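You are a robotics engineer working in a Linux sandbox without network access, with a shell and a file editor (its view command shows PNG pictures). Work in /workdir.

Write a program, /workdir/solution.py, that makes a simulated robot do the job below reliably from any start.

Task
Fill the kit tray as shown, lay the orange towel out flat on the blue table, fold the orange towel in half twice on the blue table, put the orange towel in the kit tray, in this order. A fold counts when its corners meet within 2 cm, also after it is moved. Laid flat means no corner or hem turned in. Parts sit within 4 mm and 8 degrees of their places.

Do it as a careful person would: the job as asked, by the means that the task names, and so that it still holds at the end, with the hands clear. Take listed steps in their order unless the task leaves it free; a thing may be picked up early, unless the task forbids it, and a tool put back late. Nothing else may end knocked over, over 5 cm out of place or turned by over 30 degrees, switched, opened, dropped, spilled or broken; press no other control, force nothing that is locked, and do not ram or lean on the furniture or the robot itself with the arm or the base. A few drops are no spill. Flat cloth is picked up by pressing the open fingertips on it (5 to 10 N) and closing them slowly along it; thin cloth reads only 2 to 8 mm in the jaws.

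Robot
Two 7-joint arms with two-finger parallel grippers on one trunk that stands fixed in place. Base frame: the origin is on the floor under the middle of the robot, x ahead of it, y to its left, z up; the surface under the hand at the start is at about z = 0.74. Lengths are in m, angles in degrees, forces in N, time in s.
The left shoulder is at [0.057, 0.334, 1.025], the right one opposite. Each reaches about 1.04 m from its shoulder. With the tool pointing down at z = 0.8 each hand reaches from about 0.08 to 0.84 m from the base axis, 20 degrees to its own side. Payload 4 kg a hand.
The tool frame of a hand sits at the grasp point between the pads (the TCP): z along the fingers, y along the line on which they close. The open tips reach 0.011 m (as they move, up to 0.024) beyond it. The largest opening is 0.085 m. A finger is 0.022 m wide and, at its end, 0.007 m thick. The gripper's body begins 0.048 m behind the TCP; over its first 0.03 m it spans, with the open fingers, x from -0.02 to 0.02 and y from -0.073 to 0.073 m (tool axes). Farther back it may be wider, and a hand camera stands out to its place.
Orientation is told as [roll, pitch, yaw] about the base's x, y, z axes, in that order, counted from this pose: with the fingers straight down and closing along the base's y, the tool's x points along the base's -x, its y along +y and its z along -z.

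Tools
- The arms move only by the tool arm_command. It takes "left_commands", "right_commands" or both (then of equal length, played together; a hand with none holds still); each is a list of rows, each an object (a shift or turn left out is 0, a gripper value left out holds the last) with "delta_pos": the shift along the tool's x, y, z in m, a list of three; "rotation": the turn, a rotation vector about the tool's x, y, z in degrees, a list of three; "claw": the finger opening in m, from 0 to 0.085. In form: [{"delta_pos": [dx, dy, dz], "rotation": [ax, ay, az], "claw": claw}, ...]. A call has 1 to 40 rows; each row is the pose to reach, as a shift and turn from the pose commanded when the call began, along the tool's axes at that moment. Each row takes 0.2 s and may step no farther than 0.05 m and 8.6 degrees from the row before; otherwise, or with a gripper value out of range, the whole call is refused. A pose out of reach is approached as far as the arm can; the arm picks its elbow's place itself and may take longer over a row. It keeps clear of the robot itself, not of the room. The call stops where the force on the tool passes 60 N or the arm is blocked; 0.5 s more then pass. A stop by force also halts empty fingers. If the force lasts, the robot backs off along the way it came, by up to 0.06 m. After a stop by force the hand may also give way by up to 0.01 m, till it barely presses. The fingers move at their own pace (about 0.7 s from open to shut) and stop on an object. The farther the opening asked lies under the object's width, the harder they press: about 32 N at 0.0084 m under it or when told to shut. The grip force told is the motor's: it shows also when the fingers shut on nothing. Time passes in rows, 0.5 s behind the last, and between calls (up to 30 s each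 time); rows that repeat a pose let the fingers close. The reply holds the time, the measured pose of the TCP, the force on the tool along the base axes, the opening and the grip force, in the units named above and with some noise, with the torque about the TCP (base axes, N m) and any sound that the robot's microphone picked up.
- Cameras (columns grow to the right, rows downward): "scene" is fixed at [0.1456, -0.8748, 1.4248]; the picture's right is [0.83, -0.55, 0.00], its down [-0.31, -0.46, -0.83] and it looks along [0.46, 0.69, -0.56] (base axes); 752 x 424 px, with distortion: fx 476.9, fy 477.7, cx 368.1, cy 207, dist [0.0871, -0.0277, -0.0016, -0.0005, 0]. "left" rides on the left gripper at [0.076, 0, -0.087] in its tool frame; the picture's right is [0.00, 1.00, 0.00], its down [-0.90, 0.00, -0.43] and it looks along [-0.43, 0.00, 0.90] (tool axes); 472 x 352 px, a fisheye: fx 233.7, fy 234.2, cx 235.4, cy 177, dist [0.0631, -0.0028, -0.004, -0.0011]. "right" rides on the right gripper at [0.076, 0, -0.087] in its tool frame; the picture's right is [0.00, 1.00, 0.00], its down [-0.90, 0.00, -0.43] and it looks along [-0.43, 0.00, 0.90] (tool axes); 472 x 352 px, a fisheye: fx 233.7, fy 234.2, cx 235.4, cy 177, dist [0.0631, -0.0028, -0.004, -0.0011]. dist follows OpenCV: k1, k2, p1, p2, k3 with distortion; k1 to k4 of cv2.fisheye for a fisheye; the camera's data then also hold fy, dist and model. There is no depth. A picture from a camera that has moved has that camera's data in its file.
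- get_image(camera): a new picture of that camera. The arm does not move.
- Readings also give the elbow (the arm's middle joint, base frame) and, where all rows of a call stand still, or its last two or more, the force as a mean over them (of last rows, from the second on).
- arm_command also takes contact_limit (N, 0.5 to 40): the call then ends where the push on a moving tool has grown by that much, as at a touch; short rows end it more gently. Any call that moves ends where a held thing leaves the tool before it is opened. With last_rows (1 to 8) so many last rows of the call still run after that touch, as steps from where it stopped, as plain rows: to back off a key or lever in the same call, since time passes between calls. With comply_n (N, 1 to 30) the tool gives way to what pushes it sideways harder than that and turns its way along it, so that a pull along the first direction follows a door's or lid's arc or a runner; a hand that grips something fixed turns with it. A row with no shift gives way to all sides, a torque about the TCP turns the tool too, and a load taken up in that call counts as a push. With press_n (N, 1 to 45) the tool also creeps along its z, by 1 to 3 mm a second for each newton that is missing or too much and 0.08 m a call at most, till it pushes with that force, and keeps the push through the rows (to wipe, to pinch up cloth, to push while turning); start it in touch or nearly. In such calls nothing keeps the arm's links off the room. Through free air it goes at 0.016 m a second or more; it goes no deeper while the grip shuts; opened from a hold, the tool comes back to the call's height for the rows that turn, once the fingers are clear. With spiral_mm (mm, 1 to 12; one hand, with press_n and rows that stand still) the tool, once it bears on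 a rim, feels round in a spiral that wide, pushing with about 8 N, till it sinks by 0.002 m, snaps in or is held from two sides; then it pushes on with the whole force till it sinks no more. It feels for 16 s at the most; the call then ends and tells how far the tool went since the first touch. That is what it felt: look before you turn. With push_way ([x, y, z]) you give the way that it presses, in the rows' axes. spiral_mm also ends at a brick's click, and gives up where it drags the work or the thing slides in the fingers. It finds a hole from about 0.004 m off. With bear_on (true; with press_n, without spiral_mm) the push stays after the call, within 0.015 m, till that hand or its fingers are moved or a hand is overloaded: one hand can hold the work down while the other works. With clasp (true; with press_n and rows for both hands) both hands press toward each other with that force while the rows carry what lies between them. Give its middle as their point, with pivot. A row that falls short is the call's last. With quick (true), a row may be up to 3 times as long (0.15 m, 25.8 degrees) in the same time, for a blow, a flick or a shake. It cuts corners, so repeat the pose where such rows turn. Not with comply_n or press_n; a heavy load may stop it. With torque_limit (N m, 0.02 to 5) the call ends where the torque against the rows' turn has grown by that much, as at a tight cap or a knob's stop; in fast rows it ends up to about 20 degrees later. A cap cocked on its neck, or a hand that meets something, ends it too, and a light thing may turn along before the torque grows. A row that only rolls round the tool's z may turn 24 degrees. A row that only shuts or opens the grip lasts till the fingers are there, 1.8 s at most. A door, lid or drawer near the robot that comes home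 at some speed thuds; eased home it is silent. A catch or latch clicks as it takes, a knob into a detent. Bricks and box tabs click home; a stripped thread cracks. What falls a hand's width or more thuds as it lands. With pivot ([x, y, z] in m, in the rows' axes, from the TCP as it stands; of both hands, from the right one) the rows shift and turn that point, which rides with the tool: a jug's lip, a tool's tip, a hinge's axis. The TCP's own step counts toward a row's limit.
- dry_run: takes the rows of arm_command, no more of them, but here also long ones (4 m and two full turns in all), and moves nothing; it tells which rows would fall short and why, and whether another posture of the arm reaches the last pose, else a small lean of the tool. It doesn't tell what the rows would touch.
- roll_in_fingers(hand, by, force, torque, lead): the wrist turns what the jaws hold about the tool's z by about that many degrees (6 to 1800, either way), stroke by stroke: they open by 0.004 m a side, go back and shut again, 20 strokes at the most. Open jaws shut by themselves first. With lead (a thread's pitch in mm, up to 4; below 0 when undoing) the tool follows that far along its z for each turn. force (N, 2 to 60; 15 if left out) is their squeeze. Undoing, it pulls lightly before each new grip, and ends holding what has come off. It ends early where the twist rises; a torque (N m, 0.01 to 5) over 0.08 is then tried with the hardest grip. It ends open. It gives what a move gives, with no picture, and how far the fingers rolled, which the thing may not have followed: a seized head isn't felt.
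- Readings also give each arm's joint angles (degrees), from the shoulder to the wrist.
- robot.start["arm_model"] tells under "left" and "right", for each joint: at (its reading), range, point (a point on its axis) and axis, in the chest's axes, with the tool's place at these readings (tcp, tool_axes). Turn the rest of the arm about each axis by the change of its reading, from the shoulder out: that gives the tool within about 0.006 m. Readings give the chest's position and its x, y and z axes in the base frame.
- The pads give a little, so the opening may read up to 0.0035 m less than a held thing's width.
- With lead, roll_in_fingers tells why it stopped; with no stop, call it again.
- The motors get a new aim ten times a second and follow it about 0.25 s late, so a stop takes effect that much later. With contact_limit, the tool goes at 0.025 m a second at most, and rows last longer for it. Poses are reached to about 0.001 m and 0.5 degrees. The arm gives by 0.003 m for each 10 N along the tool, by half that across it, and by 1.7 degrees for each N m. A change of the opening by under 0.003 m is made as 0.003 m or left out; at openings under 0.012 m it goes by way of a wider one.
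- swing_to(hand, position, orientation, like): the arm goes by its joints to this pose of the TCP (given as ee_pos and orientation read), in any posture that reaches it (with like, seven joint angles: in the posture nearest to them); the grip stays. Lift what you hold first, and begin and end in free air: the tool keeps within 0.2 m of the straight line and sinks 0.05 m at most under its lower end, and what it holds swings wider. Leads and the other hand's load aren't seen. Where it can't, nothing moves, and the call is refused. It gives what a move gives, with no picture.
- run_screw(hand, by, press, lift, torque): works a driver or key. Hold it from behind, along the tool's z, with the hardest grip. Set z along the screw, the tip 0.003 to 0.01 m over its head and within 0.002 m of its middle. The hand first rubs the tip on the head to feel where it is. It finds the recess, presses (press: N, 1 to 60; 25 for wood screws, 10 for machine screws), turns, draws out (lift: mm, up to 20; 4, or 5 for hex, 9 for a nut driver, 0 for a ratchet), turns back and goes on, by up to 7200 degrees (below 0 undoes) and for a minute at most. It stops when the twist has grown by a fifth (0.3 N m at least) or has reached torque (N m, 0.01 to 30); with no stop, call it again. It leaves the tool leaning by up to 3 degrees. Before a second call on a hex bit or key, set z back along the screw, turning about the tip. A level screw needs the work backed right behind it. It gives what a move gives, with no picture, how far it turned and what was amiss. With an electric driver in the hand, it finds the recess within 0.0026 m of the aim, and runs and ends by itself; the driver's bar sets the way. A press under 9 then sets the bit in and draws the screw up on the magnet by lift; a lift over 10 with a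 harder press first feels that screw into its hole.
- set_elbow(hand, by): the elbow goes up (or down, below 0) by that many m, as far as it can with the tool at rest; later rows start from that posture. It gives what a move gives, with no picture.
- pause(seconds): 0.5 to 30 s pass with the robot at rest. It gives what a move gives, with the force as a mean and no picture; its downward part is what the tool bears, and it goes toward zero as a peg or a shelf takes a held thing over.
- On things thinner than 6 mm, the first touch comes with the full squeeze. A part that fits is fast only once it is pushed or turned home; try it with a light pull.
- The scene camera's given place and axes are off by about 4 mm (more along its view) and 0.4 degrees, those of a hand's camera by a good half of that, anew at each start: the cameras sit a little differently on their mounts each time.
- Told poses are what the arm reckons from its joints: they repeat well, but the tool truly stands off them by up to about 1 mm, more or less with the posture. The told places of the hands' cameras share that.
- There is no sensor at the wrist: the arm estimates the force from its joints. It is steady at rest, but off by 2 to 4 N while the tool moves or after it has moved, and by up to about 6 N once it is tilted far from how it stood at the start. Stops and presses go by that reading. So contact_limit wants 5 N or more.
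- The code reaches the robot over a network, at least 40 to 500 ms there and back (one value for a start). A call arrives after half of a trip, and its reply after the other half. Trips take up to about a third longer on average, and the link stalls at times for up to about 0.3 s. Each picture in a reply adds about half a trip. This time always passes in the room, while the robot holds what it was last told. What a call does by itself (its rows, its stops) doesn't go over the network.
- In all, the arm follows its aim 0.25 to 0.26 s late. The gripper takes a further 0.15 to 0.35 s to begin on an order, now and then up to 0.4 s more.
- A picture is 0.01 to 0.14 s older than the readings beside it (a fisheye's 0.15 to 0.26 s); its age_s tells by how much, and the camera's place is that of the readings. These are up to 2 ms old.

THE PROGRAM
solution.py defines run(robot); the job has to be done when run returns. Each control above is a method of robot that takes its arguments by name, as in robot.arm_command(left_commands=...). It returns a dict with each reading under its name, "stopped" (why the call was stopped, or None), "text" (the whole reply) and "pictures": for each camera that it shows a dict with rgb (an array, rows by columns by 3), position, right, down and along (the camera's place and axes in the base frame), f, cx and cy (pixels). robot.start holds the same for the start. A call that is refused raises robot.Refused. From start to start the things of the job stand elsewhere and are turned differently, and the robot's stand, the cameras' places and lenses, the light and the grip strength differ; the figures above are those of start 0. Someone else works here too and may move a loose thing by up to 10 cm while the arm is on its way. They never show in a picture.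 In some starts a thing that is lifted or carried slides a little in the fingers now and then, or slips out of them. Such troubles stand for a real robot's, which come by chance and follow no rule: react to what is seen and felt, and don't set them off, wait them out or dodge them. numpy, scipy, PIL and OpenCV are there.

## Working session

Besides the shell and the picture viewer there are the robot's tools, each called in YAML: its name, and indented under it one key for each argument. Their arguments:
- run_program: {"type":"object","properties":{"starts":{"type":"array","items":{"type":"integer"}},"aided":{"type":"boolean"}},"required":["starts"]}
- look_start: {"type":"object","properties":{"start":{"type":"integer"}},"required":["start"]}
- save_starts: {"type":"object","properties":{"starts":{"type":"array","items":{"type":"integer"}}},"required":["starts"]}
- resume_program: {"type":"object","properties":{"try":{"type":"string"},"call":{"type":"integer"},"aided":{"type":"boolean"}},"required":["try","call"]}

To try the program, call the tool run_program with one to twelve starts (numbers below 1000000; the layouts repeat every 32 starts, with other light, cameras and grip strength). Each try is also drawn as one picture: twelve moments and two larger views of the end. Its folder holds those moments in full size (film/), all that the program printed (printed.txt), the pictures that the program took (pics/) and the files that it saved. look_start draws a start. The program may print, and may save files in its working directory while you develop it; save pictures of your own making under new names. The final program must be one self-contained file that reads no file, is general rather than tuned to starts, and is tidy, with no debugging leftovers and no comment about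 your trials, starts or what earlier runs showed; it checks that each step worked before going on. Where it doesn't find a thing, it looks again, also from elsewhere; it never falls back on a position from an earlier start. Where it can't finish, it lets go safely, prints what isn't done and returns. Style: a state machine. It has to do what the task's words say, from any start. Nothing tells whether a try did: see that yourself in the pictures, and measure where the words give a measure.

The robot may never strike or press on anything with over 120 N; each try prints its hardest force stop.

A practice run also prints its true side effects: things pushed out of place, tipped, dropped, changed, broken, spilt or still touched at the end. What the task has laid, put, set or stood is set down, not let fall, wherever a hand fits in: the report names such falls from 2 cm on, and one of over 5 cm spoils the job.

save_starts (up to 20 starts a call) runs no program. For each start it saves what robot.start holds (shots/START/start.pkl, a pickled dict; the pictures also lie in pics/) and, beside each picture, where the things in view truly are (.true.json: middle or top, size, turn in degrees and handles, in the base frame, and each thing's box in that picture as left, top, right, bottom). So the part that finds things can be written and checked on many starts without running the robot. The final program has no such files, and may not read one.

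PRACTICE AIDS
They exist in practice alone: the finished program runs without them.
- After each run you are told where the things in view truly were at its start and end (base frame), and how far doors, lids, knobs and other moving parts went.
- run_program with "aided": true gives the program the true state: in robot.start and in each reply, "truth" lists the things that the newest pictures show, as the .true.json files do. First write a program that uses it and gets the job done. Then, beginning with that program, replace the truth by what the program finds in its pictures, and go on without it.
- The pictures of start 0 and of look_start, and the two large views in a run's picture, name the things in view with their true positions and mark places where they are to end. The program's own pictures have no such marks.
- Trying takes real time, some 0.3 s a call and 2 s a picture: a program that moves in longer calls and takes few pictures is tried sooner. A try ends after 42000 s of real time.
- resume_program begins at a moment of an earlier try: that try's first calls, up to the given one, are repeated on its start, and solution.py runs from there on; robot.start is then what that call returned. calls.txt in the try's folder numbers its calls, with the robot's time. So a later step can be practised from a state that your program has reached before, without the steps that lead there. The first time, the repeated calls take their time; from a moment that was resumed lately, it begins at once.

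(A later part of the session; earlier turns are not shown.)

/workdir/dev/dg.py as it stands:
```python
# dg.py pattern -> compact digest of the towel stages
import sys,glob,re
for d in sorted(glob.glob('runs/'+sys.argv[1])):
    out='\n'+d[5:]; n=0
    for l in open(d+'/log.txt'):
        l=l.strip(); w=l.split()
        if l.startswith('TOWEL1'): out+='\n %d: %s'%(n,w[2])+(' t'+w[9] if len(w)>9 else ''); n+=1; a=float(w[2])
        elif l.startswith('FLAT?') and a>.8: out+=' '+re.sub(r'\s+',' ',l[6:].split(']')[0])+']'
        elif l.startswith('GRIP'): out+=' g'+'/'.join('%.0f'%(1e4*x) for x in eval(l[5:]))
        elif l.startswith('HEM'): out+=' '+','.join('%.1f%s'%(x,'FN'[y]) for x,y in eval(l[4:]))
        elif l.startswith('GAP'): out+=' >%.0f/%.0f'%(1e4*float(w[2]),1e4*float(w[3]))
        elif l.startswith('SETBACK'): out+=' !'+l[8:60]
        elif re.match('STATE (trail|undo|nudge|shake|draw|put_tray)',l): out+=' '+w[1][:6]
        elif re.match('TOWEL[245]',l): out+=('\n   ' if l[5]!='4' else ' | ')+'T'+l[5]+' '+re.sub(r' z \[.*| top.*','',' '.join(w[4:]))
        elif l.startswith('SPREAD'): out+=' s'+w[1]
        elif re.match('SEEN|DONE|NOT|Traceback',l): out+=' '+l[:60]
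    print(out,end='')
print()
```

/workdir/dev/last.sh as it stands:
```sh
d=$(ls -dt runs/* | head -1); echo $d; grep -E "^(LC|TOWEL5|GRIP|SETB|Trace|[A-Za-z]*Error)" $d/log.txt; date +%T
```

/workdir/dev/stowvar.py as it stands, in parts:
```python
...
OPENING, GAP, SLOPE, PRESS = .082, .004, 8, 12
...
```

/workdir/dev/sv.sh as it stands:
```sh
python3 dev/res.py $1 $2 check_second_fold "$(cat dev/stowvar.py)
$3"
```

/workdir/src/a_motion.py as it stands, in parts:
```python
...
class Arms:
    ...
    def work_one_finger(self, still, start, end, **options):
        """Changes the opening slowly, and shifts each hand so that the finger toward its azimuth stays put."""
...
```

```bash
cd /workdir && python3 dev/dg.py "086_*"
```

```text
086_start182 !V0 !a move ended early (stopped in row 6 (left hand): th
 0: 0.32 t76 9.3F g108/40 g81 >75/32
 1: 0.45 t54 5.5N,6.0N,7.0N g52 trail_
 2: 0.53 t36 5.7N,6.8N,9.1F g36/88 g85 >36/72
 3: 0.53 t41 4.0F,7.2F,9.4F g36/52 >32/52
 4: 0.84 t19 [339 337 312 235] 1.3N,3.6F,5.4N g32/32 >32/29
 5: 0.96 t12 [342 335 338 338] g32/36
   T2 357 173 L (-4 -11) R (-2 -1) s2.2 s10.4 g88 | T4 172 180 (-7 -11) (-4 -11) (-2 -10) MAX 13 s10.0 g140
   T5 183 181 (-9 -14) (-5 -14) (-3 -5) MAX 17 s13.0
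086_start183 !V0 !a move ended early (stopped in row 38 (right hand):  !a move ended early (stopped in row 39 (right hand):  !a move ended early (stopped in row 12 (right hand): 
 0: 0.34 t79 6.0N g64/24 g76 >48/24
 1: 0.97 t10 [339 335 339 340] g44/28
   T2 359 182 L (24 -6) R (6 1) s0.0 s2.2 g104 | T4 181 186 (23 -14) (15 -8) (9 -8) MAX 27 s31.9 shake_ g72 !a move ended early (stopped in row 3 (right hand): t
 2: 0.26 t38 2.1N,2.5N,3.8F g84/60 g72 >60/56
 3: 0.18 t35 8.3F g76/40 g80 >76/40
 4: 0.19 t51  g40 trail_
 5: 0.42 t36  g40 trail_
 6: 0.63 t26 3.6N,6.3F,6.9N g40/68 g84 >40/76
 7: 0.79 t26 3.6N,3.7F,4.9F g40/60 >40/52
 8: 0.80 t24 3.3F,4.4F,7.7F g28/28 >28/28
 9: 0.97 t11 [337 339 340 333] g40/28
   T2 355 175 L (-2 -10) R (-1 -6) s1.0 s9.1 g88 | T4 180 176 (-3 -16) (-3 -17) (-2 -10) MAX 17 s15.0 g116
   T5 188 179 (2 -17) (-2 -14) (1 -4) MAX 17 s18.2
086_start184 !V0
 0: 0.38 t74 1.6N,7.5F,8.2N g48/28 >45/25
 1: 0.96 t11 [339 330 340 342] g45/28
   T2 359 177 L (5 -11) R (0 0) s1.0 s10.0 g104 | T4 179 175 (-0 -13) (9 -10) (9 -10) MAX 13 s16.1 g109
   T5 190 180 (-1 -10) (5 -7) (-1 11) MAX 21 s12.5
086_start185 !V0
 0: 0.34 t77 4.7N,10.7F g43/32 >43/24
 1: 0.96 t12 [341 331 341 342] g40/29
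   T2 359 177 L (3 -14) R (-2 -2) s0.0 s12.0 g112 | T4 178 175 (4 -13) (2 -15) (4 -13) MAX 15 s16.5 g124
   T5 192 180 (4 -15) (0 -16) (2 5) MAX 21 s18.0
086_start186 !V0
 0: 0.34 t74 5.5N g60/36 >55/31
 1: 0.95 t8 [337 326 335 342] 1.5N,2.1N,2.9F g29/55 >24/55
 2: 0.98 t9 [339 339 337 337] g41/29
   T2 363 177 L (5 -14) R (-10 -9) s4.1 s13.0 g79 | T4 181 173 (6 -15) (-0 -17) (9 -7) MAX 17 s18.4 g115
   T5 193 178 (3 -13) (-3 -16) (-1 8) MAX 24 s17.7
086_start187 !V0 !the wax pot has moved
 0: 0.32 t75 4.7N,9.3F,10.6F g47/29 !a move ended early (stopped in row 16 (right hand):  trail_ !a move ended early (stopped in row 1 (right hand): t trail_
 1: 0.46 t40 7.2N,10.5F g32/47 >32/47
 2: 0.65 t27 2.9F,4.8N,5.1F g32/32 >32/29
 3: 0.96 t12 [338 340 341 333] g32/32
   T2 360 175 L (-3 -13) R (-5 -2) s6.1 s14.1 g87 | T4 177 180 (-7 -14) (-2 -10) (4 -8) MAX 16 s12.6 g123
   T5 183 185 (-7 -18) (-3 -15) (3 -6) MAX 19 s15.0
086_start188 !V0 !a move ended early (stopped in row 40 (right hand): 
 0: 0.33 t75 4.5N,10.1F,10.4F g44/27 >44/24
 1: 0.96 t12 [341 334 340 342] g68/27
   T2 360 176 L (2 -12) R (-1 -2) s0.0 s11.0 g105 | T4 178 181 (-1 -8) (-4 -14) (-2 -13) MAX 14 s15.0 g119
   T5 189 183 (-2 -10) (-6 -13) (-6 1) MAX 14 s14.0
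086_start189 !V0 !the wax pot has moved
 0: 0.34 t73 4.1N,8.6F g51/27 >48/24
 1: 0.98 t11 [341 339 341 342] g48/31
   T2 361 177 L (2 -13) R (-3 -3) s1.4 s12.0 g119 | T4 178 180 (1 -9) (-2 -14) (1 -12) MAX 14 s13.0 g133
   T5 190 183 (2 -8) (-3 -11) (-5 4) MAX 15 s13.0
086_start190 !V0
 0: 0.34 t78 4.7N,9.7F,10.2F g56/28 >35/28
 1: 0.97 t13 [341 338 342 344] g46/32
   T2 361 178 L (3 -14) R (-3 -3) s2.0 s13.0 g84 | T4 180 179 (0 -9) (-1 -15) (2 -12) MAX 15 s16.1 g129
   T5 189 183 (4 -12) (3 -14) (3 1) MAX 15 s17.5
086_start191 !V0
 0: 0.34 t75 3.4N,9.3F,10.3F g43/23 >41/23
 1: 0.97 t8 [341 332 337 340] g41/29
   T2 358 175 L (-0 -17) R (-2 -1) s0.0 s13.0 g99 | T4 180 176 (1 -14) (3 -12) (4 -11) MAX 14 s15.1 g116
   T5 194 180 (2 -15) (2 -13) (-2 8) MAX 24 s16.8
086_start192 !V0
 0: 0.35 t76 3.9N,9.7F g41/29 >41/23 !the towel has slipped out
 1: 0.98 t10 [343 340 341 344] g41/29
   T2 359 178 L (2 -14) R (1 -1) s1.0 s12.0 g113 | T4 180 179 (-0 -13) (1 -13) (1 -13) MAX 13 s15.0 g119
   T5 191 181 (-0 -18) (2 -18) (1 -4) MAX 18 s21.2 shake_ g41 trail_
 2: 0.37 t55 5.9N,6.9N,8.6N g67/32 g67 >64/23
 3: 0.41 t44 7.5F,10.4F,10.7F g29/64 g96 >29/75
 4: 0.20 t83  g32 trail_
 5: 0.66 t33 5.5N,5.6F,5.8N g35/64 g52 >35/52
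 6: 0.73 t26 3.3F,3.9N,5.3N g41/29 >41/29
 7: 0.98 t9 [341 343 341 333] g29/41
   T2 361 177 L (2 -10) R (-4 -3) s2.2 s10.0 g125 | T4 181 177 (2 -16) (4 -18) (3 -11) MAX 18 s22.4 shake_ g43 trail_
 8: 0.54 t35 5.8N,6.1N,7.1N g84/55 g75 >67/55
 9: 0.57 t36 7.5F,8.7F g29 trail_
 10: 0.41 t45 5.5N,9.2F g43/49 >41/49
 11: 0.76 t31 3.4F,5.2N,6.2N g29/29 >23/29
 12: 0.97 t16 [341 340 342 335] g29/32
   T2 355 178 L (4 -9) R (-1 -1) s1.4 s9.1 g81 | T4 180 178 (1 -14) (3 -15) (4 -15) MAX 16 s17.1 g107
   T5 185 182 (-1 -16) (-3 -18) (3 -9) MAX 18 s20.1 shake_ g0 !the fingers missed a layer of the towel
   T5 184 186 (2 -12) (-1 -12) (5 -4) MAX 12 s14.1
086_start193 !V0
 0: 0.36 t78 3.7N,8.2F,8.4N g40/26 >40/26
 1: 0.98 t12 [344 335 341 344] g43/33
   T2 361 177 L (3 -14) R (-3 -2) s3.0 s12.0 g106 | T4 181 177 (2 -12) (-3 -14) (0 -12) MAX 14 s14.0 g135
   T5 191 182 (3 -13) (-0 -15) (-1 4) MAX 19 s17.7
```

```bash
cd /workdir; cat >> dev/stowvar.py <<'EOF'
def RELEASE(s, robot, hand, head): robot.work_one_finger({hand: head + 90}, 0.012, OPENING)
OVER = ((-0.005, 0.26, 0.05), (-0.005, 0.19, 0.085), (-0.005, 0.12, 0.085), (-0.005, 0.0, 0.075))
EOF
sh dev/sv.sh 077_start176 349 "STOWING_PATH = OVER + ((0.007, -0.032, 0.029), (0.0, 0.05, 0.029))"
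```

```text
(no output)
```

resume_program:
  try: "077_start176"
  call: 349
  aided: true

```text
start 176: the program ran to its end; ended at 878 s after 22 calls; force stops 0; side effects: none; picture: runs/087_start176/film.png
truly, at the start (base frame, m): gloss bottle middle [0.517, 0.497, 0.798], turned -119.0 degrees; rain repellent bottle middle [0.601, 0.395, 0.783], turned -161.0 degrees; scent vial middle [0.721, 0.452, 0.773], turned -92.0 degrees; wax pot middle [0.7, 0.385, 0.764], turned -12.0 degrees; applicator block middle [0.495, 0.307, 0.766], turned 150.0 degrees; orange towel middle [0.719, 0.194, 0.76], its own corners [[0.757, 0.282, 0.744], [0.819, 0.148, 0.746], [0.757, 0.075, 0.743], [0.593, 0.315, 0.743]], 35% lying open; blue table top [0.794, -0.01, 0.74], turned -90.0 degrees; kit tray top [0.595, -0.345, 0.744], turned -90.0 degrees
truly, at the end (base frame, m): gloss bottle middle [0.762, -0.349, 0.806], turned -176.0 degrees; rain repellent bottle middle [0.765, -0.397, 0.791], turned -123.0 degrees; scent vial middle [0.766, -0.438, 0.781], turned 96.0 degrees; wax pot middle [0.768, -0.489, 0.772], turned -137.0 degrees; applicator block middle [0.769, -0.545, 0.774], turned 92.0 degrees; orange towel middle [0.606, -0.414, 0.756], its own corners [[0.697, -0.471, 0.765], [0.696, -0.46, 0.747], [0.7, -0.476, 0.747], [0.702, -0.478, 0.752]], 25% lying open; blue table top [0.794, -0.01, 0.74], turned -90.0 degrees; kit tray top [0.609, -0.452, 0.744], turned -88.0 degrees; kit tray middle [0.644, -0.45, 0.756], turned -88.0 degrees; leaflet middle [0.993, -0.308, 0.873], turned -101.0 degrees; folded t-shirt middle [0.665, 0.978, 0.769], turned -89.0 degrees; folded t-shirt middle [0.661, 0.968, 0.749], turned -91.0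 degrees
```

```bash
cd /workdir && sh dev/last.sh
```

```text
runs/087_start176
GRIP [0.0116]
LC pinched (14 -9 58) (2 -6 21) (3 -6 15) (5 -5 9) w11.6 z9
TOWEL5 area 0.26 size 186 187 (4 -8) (2 -5) (0 11) MAX 19 z [25 12  7  7]
LC top 0.788
09:51:03
```

```bash
cd /workdir && ls && wc -l src/*.py
```

```text
__pycache__
build.sh
dev
final.py
old
pics
runs
shots
solution.py
src
start0
view
   258 src/a_motion.py
   117 src/b_view.py
   370 src/c_things.py
   282 src/d_plan.py
   273 src/e_towel.py
   677 src/f_job.py
    67 src/z_debug.py
    42 src/z_trial.py
  2086 total
```

```bash
cd /workdir && sed -n 1,420p src/f_job.py
```

```text
# ---------------------------------------------------------------- looking and travelling

TRAVEL_Z = 0.91
THINNEST_CLOTH, DOUBLED_CLOTH = 0.0012, 0.0062  # what one layer and two read at least in the jaws
# Ways to look at a spot, in order of preference: the hand's tilt and the slant of the line of sight.
FROM_ABOVE = ((12, 0), (22, 10), (32, 20), (42, 30), (55, 42), (0, -12), (-10, -22))
OBLIQUELY = ((-5, -27), (35, 30), (45, 38), (10, -12), (55, 45))


class Robot(Arms):
    """The arms with their cameras."""

    def __init__(self, robot):
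        super().__init__(robot)
        self.mount_error = {}

    def view(self, hand):
        picture = self.robot.get_image(camera=hand)["pictures"][hand]
        view = View(picture, self.pose(hand), np.clip(self.width(hand), 0, OPEN))
        return view.remounted(self.mount_error.get(hand, np.zeros(6)))

    @staticmethod
    def viewpoint(hand, target, height, turn=0.0, ways=FROM_ABOVE):
        """A pose for looking at the target, turned as nearly as can be by that much from the arm's line."""
        for easing, (tilt, slant) in itertools.product((1, 0.7, 0.4, 0), ways):
            head = azimuth(target - SHOULDER[hand]) + easing * turn
            camera = target + height * (UP - np.tan(np.radians(slant)) * unit(head))
            pose = Pose.of_camera(camera, head, tilt)
            if in_reach(hand, pose):
                return pose
        raise Setback(f"the {hand} hand cannot look there")

    @staticmethod
    def rest_pose(hand):
        bearing = 55 * SIDE[hand]
        return Pose(at_height(SHOULDER[hand] + 0.54 * unit(bearing), 1.04), bearing, 15)

    def route(self, hand, goal, lowest=TRAVEL_Z):
        """A way over the tops of the things on the table that keeps the wrist away from the shoulder."""
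        ends = self.pose(hand).raised_to(lowest), goal.raised_to(lowest)
        closest = min(0.54, *(flat_distance(pose.p, SHOULDER[hand]) for pose in ends))
        knots = [[*pose.p - SHOULDER[hand], wrist_turn(hand, pose), pose.tilt, pose.roll] for pose in ends]
        poses = []
        for x, y, z, turn, tilt, roll in np.linspace(*knots, 5):
            bearing, stretch = azimuth((x, y)), max(np.hypot(x, y), closest)
            poses.append(Pose(SHOULDER[hand] + stretch * unit(bearing) + z * UP, bearing + turn, tilt, roll))
        return [*(within_reach(hand, pose) for pose in poses), goal]

    def travel(self, goals, claw=None):
        self.move({hand: self.route(hand, goal) for hand, goal in goals.items()}, claw=claw)
        if any(self.is_bent_back(hand) for hand in goals):
            raise Setback("an elbow has swung behind its shoulder")

    def rest(self, *hands):
        """Parks hands out to their own sides, in the plain posture."""
        routes = {hand: self.route(hand, self.rest_pose(hand)) for hand in hands
                  if flat_distance(self.pose(hand).p, self.rest_pose(hand).p) > 0.02}
        stopped = routes and self.follow(routes, claw=OPEN)
        for hand in hands:
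            if stopped or self.is_twisted(hand):
                self.unwind(hand, self.rest_pose(hand))

    def make_way_for(self, hand):
        self.rest(*(other for other in HANDS if other != hand))

    def look(self, poses):
        """Pictures from the given pose of each hand."""
        self.travel(poses, claw=OPEN)
        for hand, pose in poses.items():
            if self.is_twisted(hand) and pose.p[2] > TRAVEL_Z + 0.12:
                self.unwind(hand, pose)
        self.stay(poses, [None])
        return [self.view(hand) for hand in poses]

    def look_round(self, hand, target, height, turns, ways=FROM_ABOVE):
        self.make_way_for(hand)
        return [self.look({hand: self.viewpoint(hand, target, height, turn, ways)})[0] for turn in turns]

    def lower_until_touch(self, hand, depth, step=0.003):
        self.follow({hand: [self.pose(hand).shifted(-depth * UP)]}, step=step, contact_limit=7)

    def rise(self, hand):
        self.follow({hand: [within_reach(hand, self.pose(hand).raised_to(TRAVEL_Z))]}, step=0.02)

    def slide_cloth(self, start, end, turn):
        """Presses the open fingertips on the cloth, and takes it along over the table."""
        hand = nearer_hand(start)
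        head = azimuth(start - SHOULDER[hand]) - turn / 2
        self.make_way_for(hand)
        self.travel({hand: reaching(hand, at_height(start, TABLE_Z + 0.05), head)}, claw=0.08)
        self.lower_until_touch(hand, 0.07, step=0.005)
        here = self.pose(hand)
        there = replace(here.shifted(at_height(end - start, 0.0)), head=here.head + turn)
        self.follow({hand: [here, there]}, step=0.006, press_n=4.5)
        self.rise(hand)

    def pinch(self, pinches, press, least_width=THINNEST_CLOTH):
        """Presses the open fingertips on the cloth and closes them slowly along it."""
        hands = [pinch.hand for pinch in pinches]
        opening = pinches[0].opening
        if not all(pinch.pose for pinch in pinches):
            raise Setback("the towel lies out of reach")
        self.travel({pinch.hand: pinch.pose.shifted(0.025 * UP) for pinch in pinches}, claw=opening)
        self.follow({pinch.hand: [pinch.pose.shifted(0.003 * UP)] for pinch in pinches}, step=0.005, contact_limit=12)
        self.stay(hands, [None] * 4, press_n=press)
        for _ in range(3):
            self.work_one_finger({pinch.hand: pinch.inward for pinch in pinches}, opening, 0.0, press_n=press)
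            if not self.reading["stopped"]:
                break
            opening = min(opening, max(self.width(hand) for hand in hands))
        log("GRIP", [self.width(hand) for hand in hands])
        if min(self.width(hand) for hand in hands) < least_width:
            self.release_cloth({pinch.hand: pinch.inward + 180 for pinch in pinches}, 0.04, -0.004)
            raise Setback("the fingers missed a layer of the towel")

    def hands_with_cloth(self):
        return [hand for hand in HANDS if THINNEST_CLOTH < self.width(hand) < 0.03]

    def carry_cloth(self, paths, step=0.03):
        self.move(paths, step=step)
        if not set(paths) <= set(self.hands_with_cloth()):
            raise Setback("the towel has slipped out")

    def release_cloth(self, outward, sweep, sink=0.0):
        """Opens each hand toward its azimuth, and strokes the cloth out that way with the other finger."""
        self.work_one_finger({hand: way + 180 for hand, way in outward.items()}, 0.004, 0.05)
        ends = {hand: reaching(hand, self.pose(hand).tips() + sweep * unit(way) - sink * UP, self.pose(hand).head)
                for hand, way in outward.items()}
        self.move({hand: [end, end.shifted(0.04 * UP)] for hand, end in ends.items()}, step=0.01)


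# ---------------------------------------------------------------- the job

HANGING = 0.365
# Depth on the table and height of the fingertips. The low hem is dragged first, so that it trails.
LAYING_BACK = ((0.3, HANGING), (0.42, HANGING), (0.42, 0.315), (0.32, 0.28), (0.16, 0.265), (0.22, HANGING),
               *[(0.42, HANGING)] * 3, (0.42, 0.315), (0.32, 0.285), (0.19, 0.17), (0.09, 0.05), (0.05, 0.01))
LAYING_FORTH = ((0.2, HANGING), (-0.05, HANGING), (-0.05, 0.27), (0.1, 0.25), (0.22, 0.15), (0.31, 0.05), (0.355, 0.01))
# Place along the table and height of the fingertips.
TRAILING_PATH = (0.1, 0.45), (0.25, 0.48), (0.25, 0.42), (0.13, 0.37), (-0.17, 0.07), (-0.25, 0.02)
# Distance short of the far hem, height of the fingertips and the left hand's turn.
FIRST_FOLD = (0.2, 0.18, -100), (0.14, 0.15, -80), (0.08, 0.1, -65), (0.04, 0.05, -52), (0.024, 0.018, -45)
# Distance short of the right edge and height of the fingertips.
SECOND_FOLD = (0.28, 0.045), (0.23, 0.1), (0.17, 0.118), (0.11, 0.1), (0.07, 0.06), (0.056, 0.028)
# The fingertips outward and left of their last place, and their height. The push back squares the layers.
STOWING_PATH = ((-0.005, 0.26, 0.05), (-0.005, 0.19, 0.085), (-0.005, 0.12, 0.085), (-0.005, 0.0, 0.075),
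                (0.007, -0.032, 0.029), (-0.003, 0.01, 0.029), (-0.004, 0.013, 0.055))
STOWING_TURN = 63
HEAP_FOLLOWS = 0.9  # the share of the hand's turn that a crumpled towel makes under the fingertips
# The first fold is laid a little to the right, as the second one pushes its inner layers out.
FOLD_SKEW = 0.0, -0.0075, 0.8
HALF_HAND_GAP = 0.145
FROM_CREASE = 0.097, 0.098  # where the second fold is taken up and laid down
CORNER_TOLERANCE = 0.02
FARTHEST_POCKET = 0.85
TRIES_PER_STEP = 40


class Job:
    """A state machine: each state is a method that returns the next state."""

    def __init__(self, robot):
        self.robot = Robot(robot)
        self.refusal = robot.Refused
        self.checkpoint = self.get_bearings  # the state to go on from after a setback
        self.tries = 0  # spent on the present step
        self.table = self.tray = self.bench = self.towel = self.transfer = self.held = None
        self.loose = {}  # the parts outside their pockets, as last seen
        self.filled, self.failed_poses = [], []
        self.by_near_hem, self.area_before, self.stalls = True, 0.0, 0  # of the last tries at spreading the towel
        self.tray_home = None  # the tray as it stood before it was drawn nearer
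        self.towel_spot = None  # where the last move should have left the towel

    def run(self):
        state = self.get_bearings
        while state:
            log("STATE", state.__name__)
            try:
                state = state()
            except (Setback, self.refusal) as trouble:
                log("SETBACK", trouble)
                print(f"Setback in {state.__name__}: {trouble}")
                self.tries += 1
                state = None if state == self.give_up else self.recover
            if state and self.tries > TRIES_PER_STEP:
                state = self.give_up

    @property
    def variation(self):
        """A small shift that makes each new look a different one."""
        return -0.06 * np.sin(2.0 * self.tries)

    def put_held_part_aside(self):
        robot, grasp = self.robot, self.held
        self.held = None
        if robot.width(grasp.hand) > grasp.span - 0.008:
            here = robot.pose(grasp.hand)
            terrain = self.terrain(without=grasp.part.kind)
            spots = nearest(terrain.free_spots(0.05), here.p, 30)
            if transfer := plan_set_down(grasp, here.tilt, spots, terrain):
                path = carry_path(grasp, here, transfer.place, terrain, clearance=0.025)
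                robot.follow({grasp.hand: path + [transfer.place.shifted(0.025 * UP)]})
            robot.lower_until_touch(grasp.hand, 0.16, step=0.005)
        robot.stay([grasp.hand], [grasp.span + POCKET_PLAY, None])

    def put_towel_down(self):
        robot, self.area_before = self.robot, 0.0
        if hands := robot.hands_with_cloth():
            poses = {hand: robot.pose(hand) for hand in hands}
            robot.follow({hand: [pose.shifted((TABLE_Z + 2 * LAYER - pose.tips()[2]) * UP)]
                          for hand, pose in poses.items()}, step=0.005, contact_limit=7)
            robot.stay(hands, [0.05])

    def clear_hands(self):
        """Sets down what is held, and parks the hands."""
        if self.held:
            self.put_held_part_aside()
        elif not self.wanted:
            self.put_towel_down()
        for hand in HANDS:
            self.robot.rise(hand)
        self.robot.rest(*HANDS)

    def recover(self):
        """Clears the hands and looks again."""
        if self.transfer:
            self.failed_poses += [self.transfer.grasp.pose, self.transfer.place]
            self.transfer = None
        if not self.wanted and any(self.robot.pose(hand).p[2] > TRAVEL_Z for hand in self.robot.hands_with_cloth()):
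            return self.trail_towel
        self.clear_hands()
        return self.checkpoint

    def give_up(self):
        steps = [f"put the {kind.name} into its pocket" for kind in KIT if kind not in self.filled]
        reached = {self.check_first_fold: 1, self.check_second_fold: 1, self.check_stowed: 2}.get(self.checkpoint, 0)
        steps += ["lay the towel out flat", "fold the towel twice", "put the towel into the tray"][reached:]
        print("Not done: " + "; ".join(steps) + ".")
        self.clear_hands()

    def finish(self):
        self.clear_hands()
        print("Done: the tray is filled, and the towel lies folded in it.")

    def get_bearings(self):
        """Finds the table and the tray, and calibrates the camera that will work there."""
        robot = self.robot
        poses = {hand: Pose(np.array([0.55 + self.variation, 0.32 * SIDE[hand], 1.1]), 0, 20) for hand in HANDS}
        for hand in HANDS:
            robot.unwind(hand, poses[hand])
        views = robot.look(poses)
        self.table = find_table(views)
        self.tray = find_tray(self.table, views)
        if not self.tray:
            raise Setback("the tray is not in sight")
        hand = nearer_hand(self.tray.origin)
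        views = robot.look_round(hand, at_height(self.tray.origin, Tray.INSERT_Z), 0.23, (-80, 0, 80))
        robot.mount_error[hand] = calibrate(self.tray, views)
        self.see_tray([view.remounted(robot.mount_error[hand]) for view in views])
        return self.survey

    # ------------------------------------------------------------ filling the tray

    @property
    def wanted(self):
        """The next part on the card."""
        return next((kind for kind in KIT if kind not in self.filled), None)

    def terrain(self, without=None):
        parts = [seated(kind, self.tray) for kind in self.filled]
        parts += [part for kind, part in self.loose.items() if kind is not without]
        return Terrain(self.table, self.tray, parts, [self.towel.outline] if self.wanted else [], self.failed_poses)

    def see_tray(self, views):
        """Follows the tray, which is light and shifts. Returns whether it was seen."""
        tray, share = max((fit_tray(self.tray, view) for view in views), key=lambda fit: fit[1])
        tray = tray if share > 0.45 else find_tray(self.table, views)
        self.tray = tray or self.tray
        check_tray(self, share)
        return tray is not None

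    def survey(self):
        """Looks over the whole table."""
        robot, table = self.robot, self.table
        self.checkpoint, shift = self.survey, self.variation
        targets = {"left": table.point(0.22 + shift, table.left_end - 0.18 + shift),
                   "right": self.tray.point(-0.1 + shift, 0.0)}
        views = robot.look({hand: robot.viewpoint(hand, targets[hand], 0.44) for hand in HANDS})
        farther_in = targets["left"] - 0.27 * unit(table.ahead + 90)
        views += robot.look({"left": robot.viewpoint("left", farther_in, 0.44, turn=20)})
        self.see_tray(views)
        self.towel = Towel(table, table.ahead, views, layers=1)
        for kind in KIT:
            if kind not in self.filled and (part := find_part(kind, views, table, self.tray)):
                self.loose[kind] = part
                check_part(self, part, "survey")
            elif kind is self.wanted:
                raise Setback(f"the {kind.name} is not in sight")
        return self.choose_move

    def choose_move(self):
        """Looks closely at the next part, and ticks it off or plans its next move."""
        kind, rough = self.wanted, self.loose[self.wanted].middle
        views = self.robot.look_round(nearer_hand(rough), at_height(rough, 0.77), 0.25, (-45, 45), OBLIQUELY)
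        part = find_part(kind, views, self.table, self.tray)
        if not part:
            raise Setback(f"the {kind.name} is not where it was")
        self.loose[kind] = part
        check_part(self, part, "close" + " SEATED" * part.is_seated)
        if part.is_seated:
            self.filled.append(self.loose.pop(kind).kind)
            self.tries, self.transfer, self.failed_poses = 0, None, []
            return self.survey if self.wanted else self.put_tray_back if self.tray_home else self.inspect_towel
        self.tries += 1
        pockets = [self.tray.pocket(kind) for kind in KIT]
        if max(flat_distance(pocket, SHOULDER[nearer_hand(pocket)]) for pocket in pockets) > FARTHEST_POCKET:
            return self.draw_tray_nearer
        self.transfer = plan_transfer(part, self.tray, self.terrain(without=kind))
        if not self.transfer:
            return self.nudge_part
        log("PLAN", self.transfer.grasp.hand, self.transfer.grasp.pose, self.transfer.place, self.transfer.cost, self.transfer.into_pocket)
        return self.pick_part

    def look_at_tray(self):
        target = self.tray.point(-0.08, self.variation)
        if not self.see_tray(self.robot.look_round(nearer_hand(self.tray.origin), target, 0.3, (0,))):
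            raise Setback("the tray is not in sight")

    def slide_tray(self, goal):
        """Takes the tray by its left wall, and slides it over the table."""
        robot, hand = self.robot, nearer_hand(goal.origin)
        start, end = (reaching(hand, tray.point(-0.16, Tray.HALF_WIDTH - Tray.WALL / 2, TABLE_Z + 0.015), tray.ahead)
                      for tray in (self.tray, goal))
        robot.make_way_for(hand)
        robot.travel({hand: start.shifted(0.04 * UP)}, claw=0.03)
        robot.move({hand: [start]}, step=0.005, contact_limit=10)
        robot.stay([hand], [0.012, 0.002, None])
        self.tray = goal
        robot.follow({hand: [end]}, step=0.005, contact_limit=15)
        robot.stay([hand], [0.03, None])
        robot.rise(hand)

    def draw_tray_nearer(self):
        self.tray_home = self.tray_home or self.tray
        nearer = unit(azimuth(SHOULDER[nearer_hand(self.tray.origin)] - self.tray.bed_middle))
        self.slide_tray(replace(self.tray, origin=self.tray.origin + 0.08 * nearer))
        self.look_at_tray()
        return self.choose_move

    def put_tray_back(self):
        self.checkpoint = self.put_tray_back
        self.look_at_tray()
        if np.linalg.norm(self.tray.bed_corners() - self.tray_home.bed_corners(), axis=1).max() < 0.02:
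            return self.inspect_towel
        self.tries += 1
        self.slide_tray(self.tray_home)
        return self.put_tray_back

    def nudge_part(self):
        robot, kind = self.robot, self.wanted
        nudge = plan_nudge(self.loose[kind], self.terrain(without=kind))
        if not nudge:
            raise Setback(f"no hand gets at the {kind.name}")
        hand, start = nudge.grasp.hand, nudge.grasp.pose
        robot.make_way_for(hand)
        robot.travel({hand: start.shifted(0.012 * UP)}, claw=NUDGE_OPENING)
        robot.lower_until_touch(hand, 0.03)
        stroke = [robot.pose(hand).shifted(nudge.place.p - start.p)] * 3
        robot.follow({hand: stroke}, step=0.002, press_n=6, push_way=(-UP @ start.axes).tolist())
        return self.choose_move

    def pick_part(self):
        robot, grasp = self.robot, self.transfer.grasp
        hand, kind = grasp.hand, self.wanted
        robot.make_way_for(hand)
        lift = UP * (grasp.part.points[:, 2].max() + 0.04 - grasp.pose.p[2])
        robot.travel({hand: grasp.pose.shifted(lift)}, claw=grasp.span + 0.03)
        robot.stay([hand], [None])
        match = Match(kind, robot.view(hand), self.tray)
        part = refine(grasp.part, [match], step=0.002)
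        check_part(self, part, "again q%.2f" % match.quality(part))
        if match.quality(part) < 0.1 or flat_distance(part.middle, grasp.part.middle) > 0.012:
            raise Setback(f"the {kind.name} has moved")
        turn = Rotation.from_matrix(part.axes @ grasp.part.axes.T)
        pose = Pose(part.middle + turn.apply(grasp.pose.p - grasp.part.middle),
                    grasp.pose.head + turn.as_rotvec(degrees=True)[2], grasp.pose.tilt)
        robot.move({hand: [pose.shifted(lift - 0.008 * UP)] * 2}, claw=grasp.opening)
        robot.move({hand: [pose]}, step=0.01, contact_limit=12)
        pose = robot.pose(hand)
        centring = pose.axes[:, 1] * ((pose.p - part.middle) @ pose.axes[:, 1])
        self.held = Grasp(hand, pose, part.moved(*centring))
        robot.stay([hand], [grasp.span + 0.004, grasp.span - 0.010, None])
        if not grasp.is_held_at(robot.width(hand)):
            raise Setback(f"the fingers did not close on the {kind.name}")
        return self.carry_part

    def check_hold(self):
        if not self.held.is_held_at(self.robot.width(self.held.hand)):
            raise Setback(f"the {self.wanted.name} has slipped out")

    def carry_part(self):
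        robot, grasp, place = self.robot, self.held, self.transfer.place
        path = carry_path(grasp, grasp.pose, place, self.terrain(without=self.wanted))
        log("CARRY", len(path), np.round([p.p[2] - grasp.pose.p[2] for p in path[::3]], 3))
        robot.move({grasp.hand: path}, step=0.025)
        self.check_hold()
        return self.insert_part if self.transfer.into_pocket else self.set_part_down

    def let_part_go(self):
        """Opens the fingers as far as the neighbours allow, and draws them up."""
        self.check_hold()
        robot, grasp, terrain = self.robot, self.held, self.terrain(without=self.wanted)
        pose = robot.pose(grasp.hand)
        roomy = (play for play in (0.02, 0.012, 0.007)
                 if terrain.overlap(pose.p + hand_points(grasp.span + play) @ pose.axes.T, 0.002) < 0.003)
        robot.stay([grasp.hand], [grasp.span + next(roomy, POCKET_PLAY), None])
        self.loose[self.wanted], self.held = grasp.carried_to(pose), None
        robot.move({grasp.hand: [robot.pose(grasp.hand).raised_to(TRAVEL_Z)]}, step=0.025)
```

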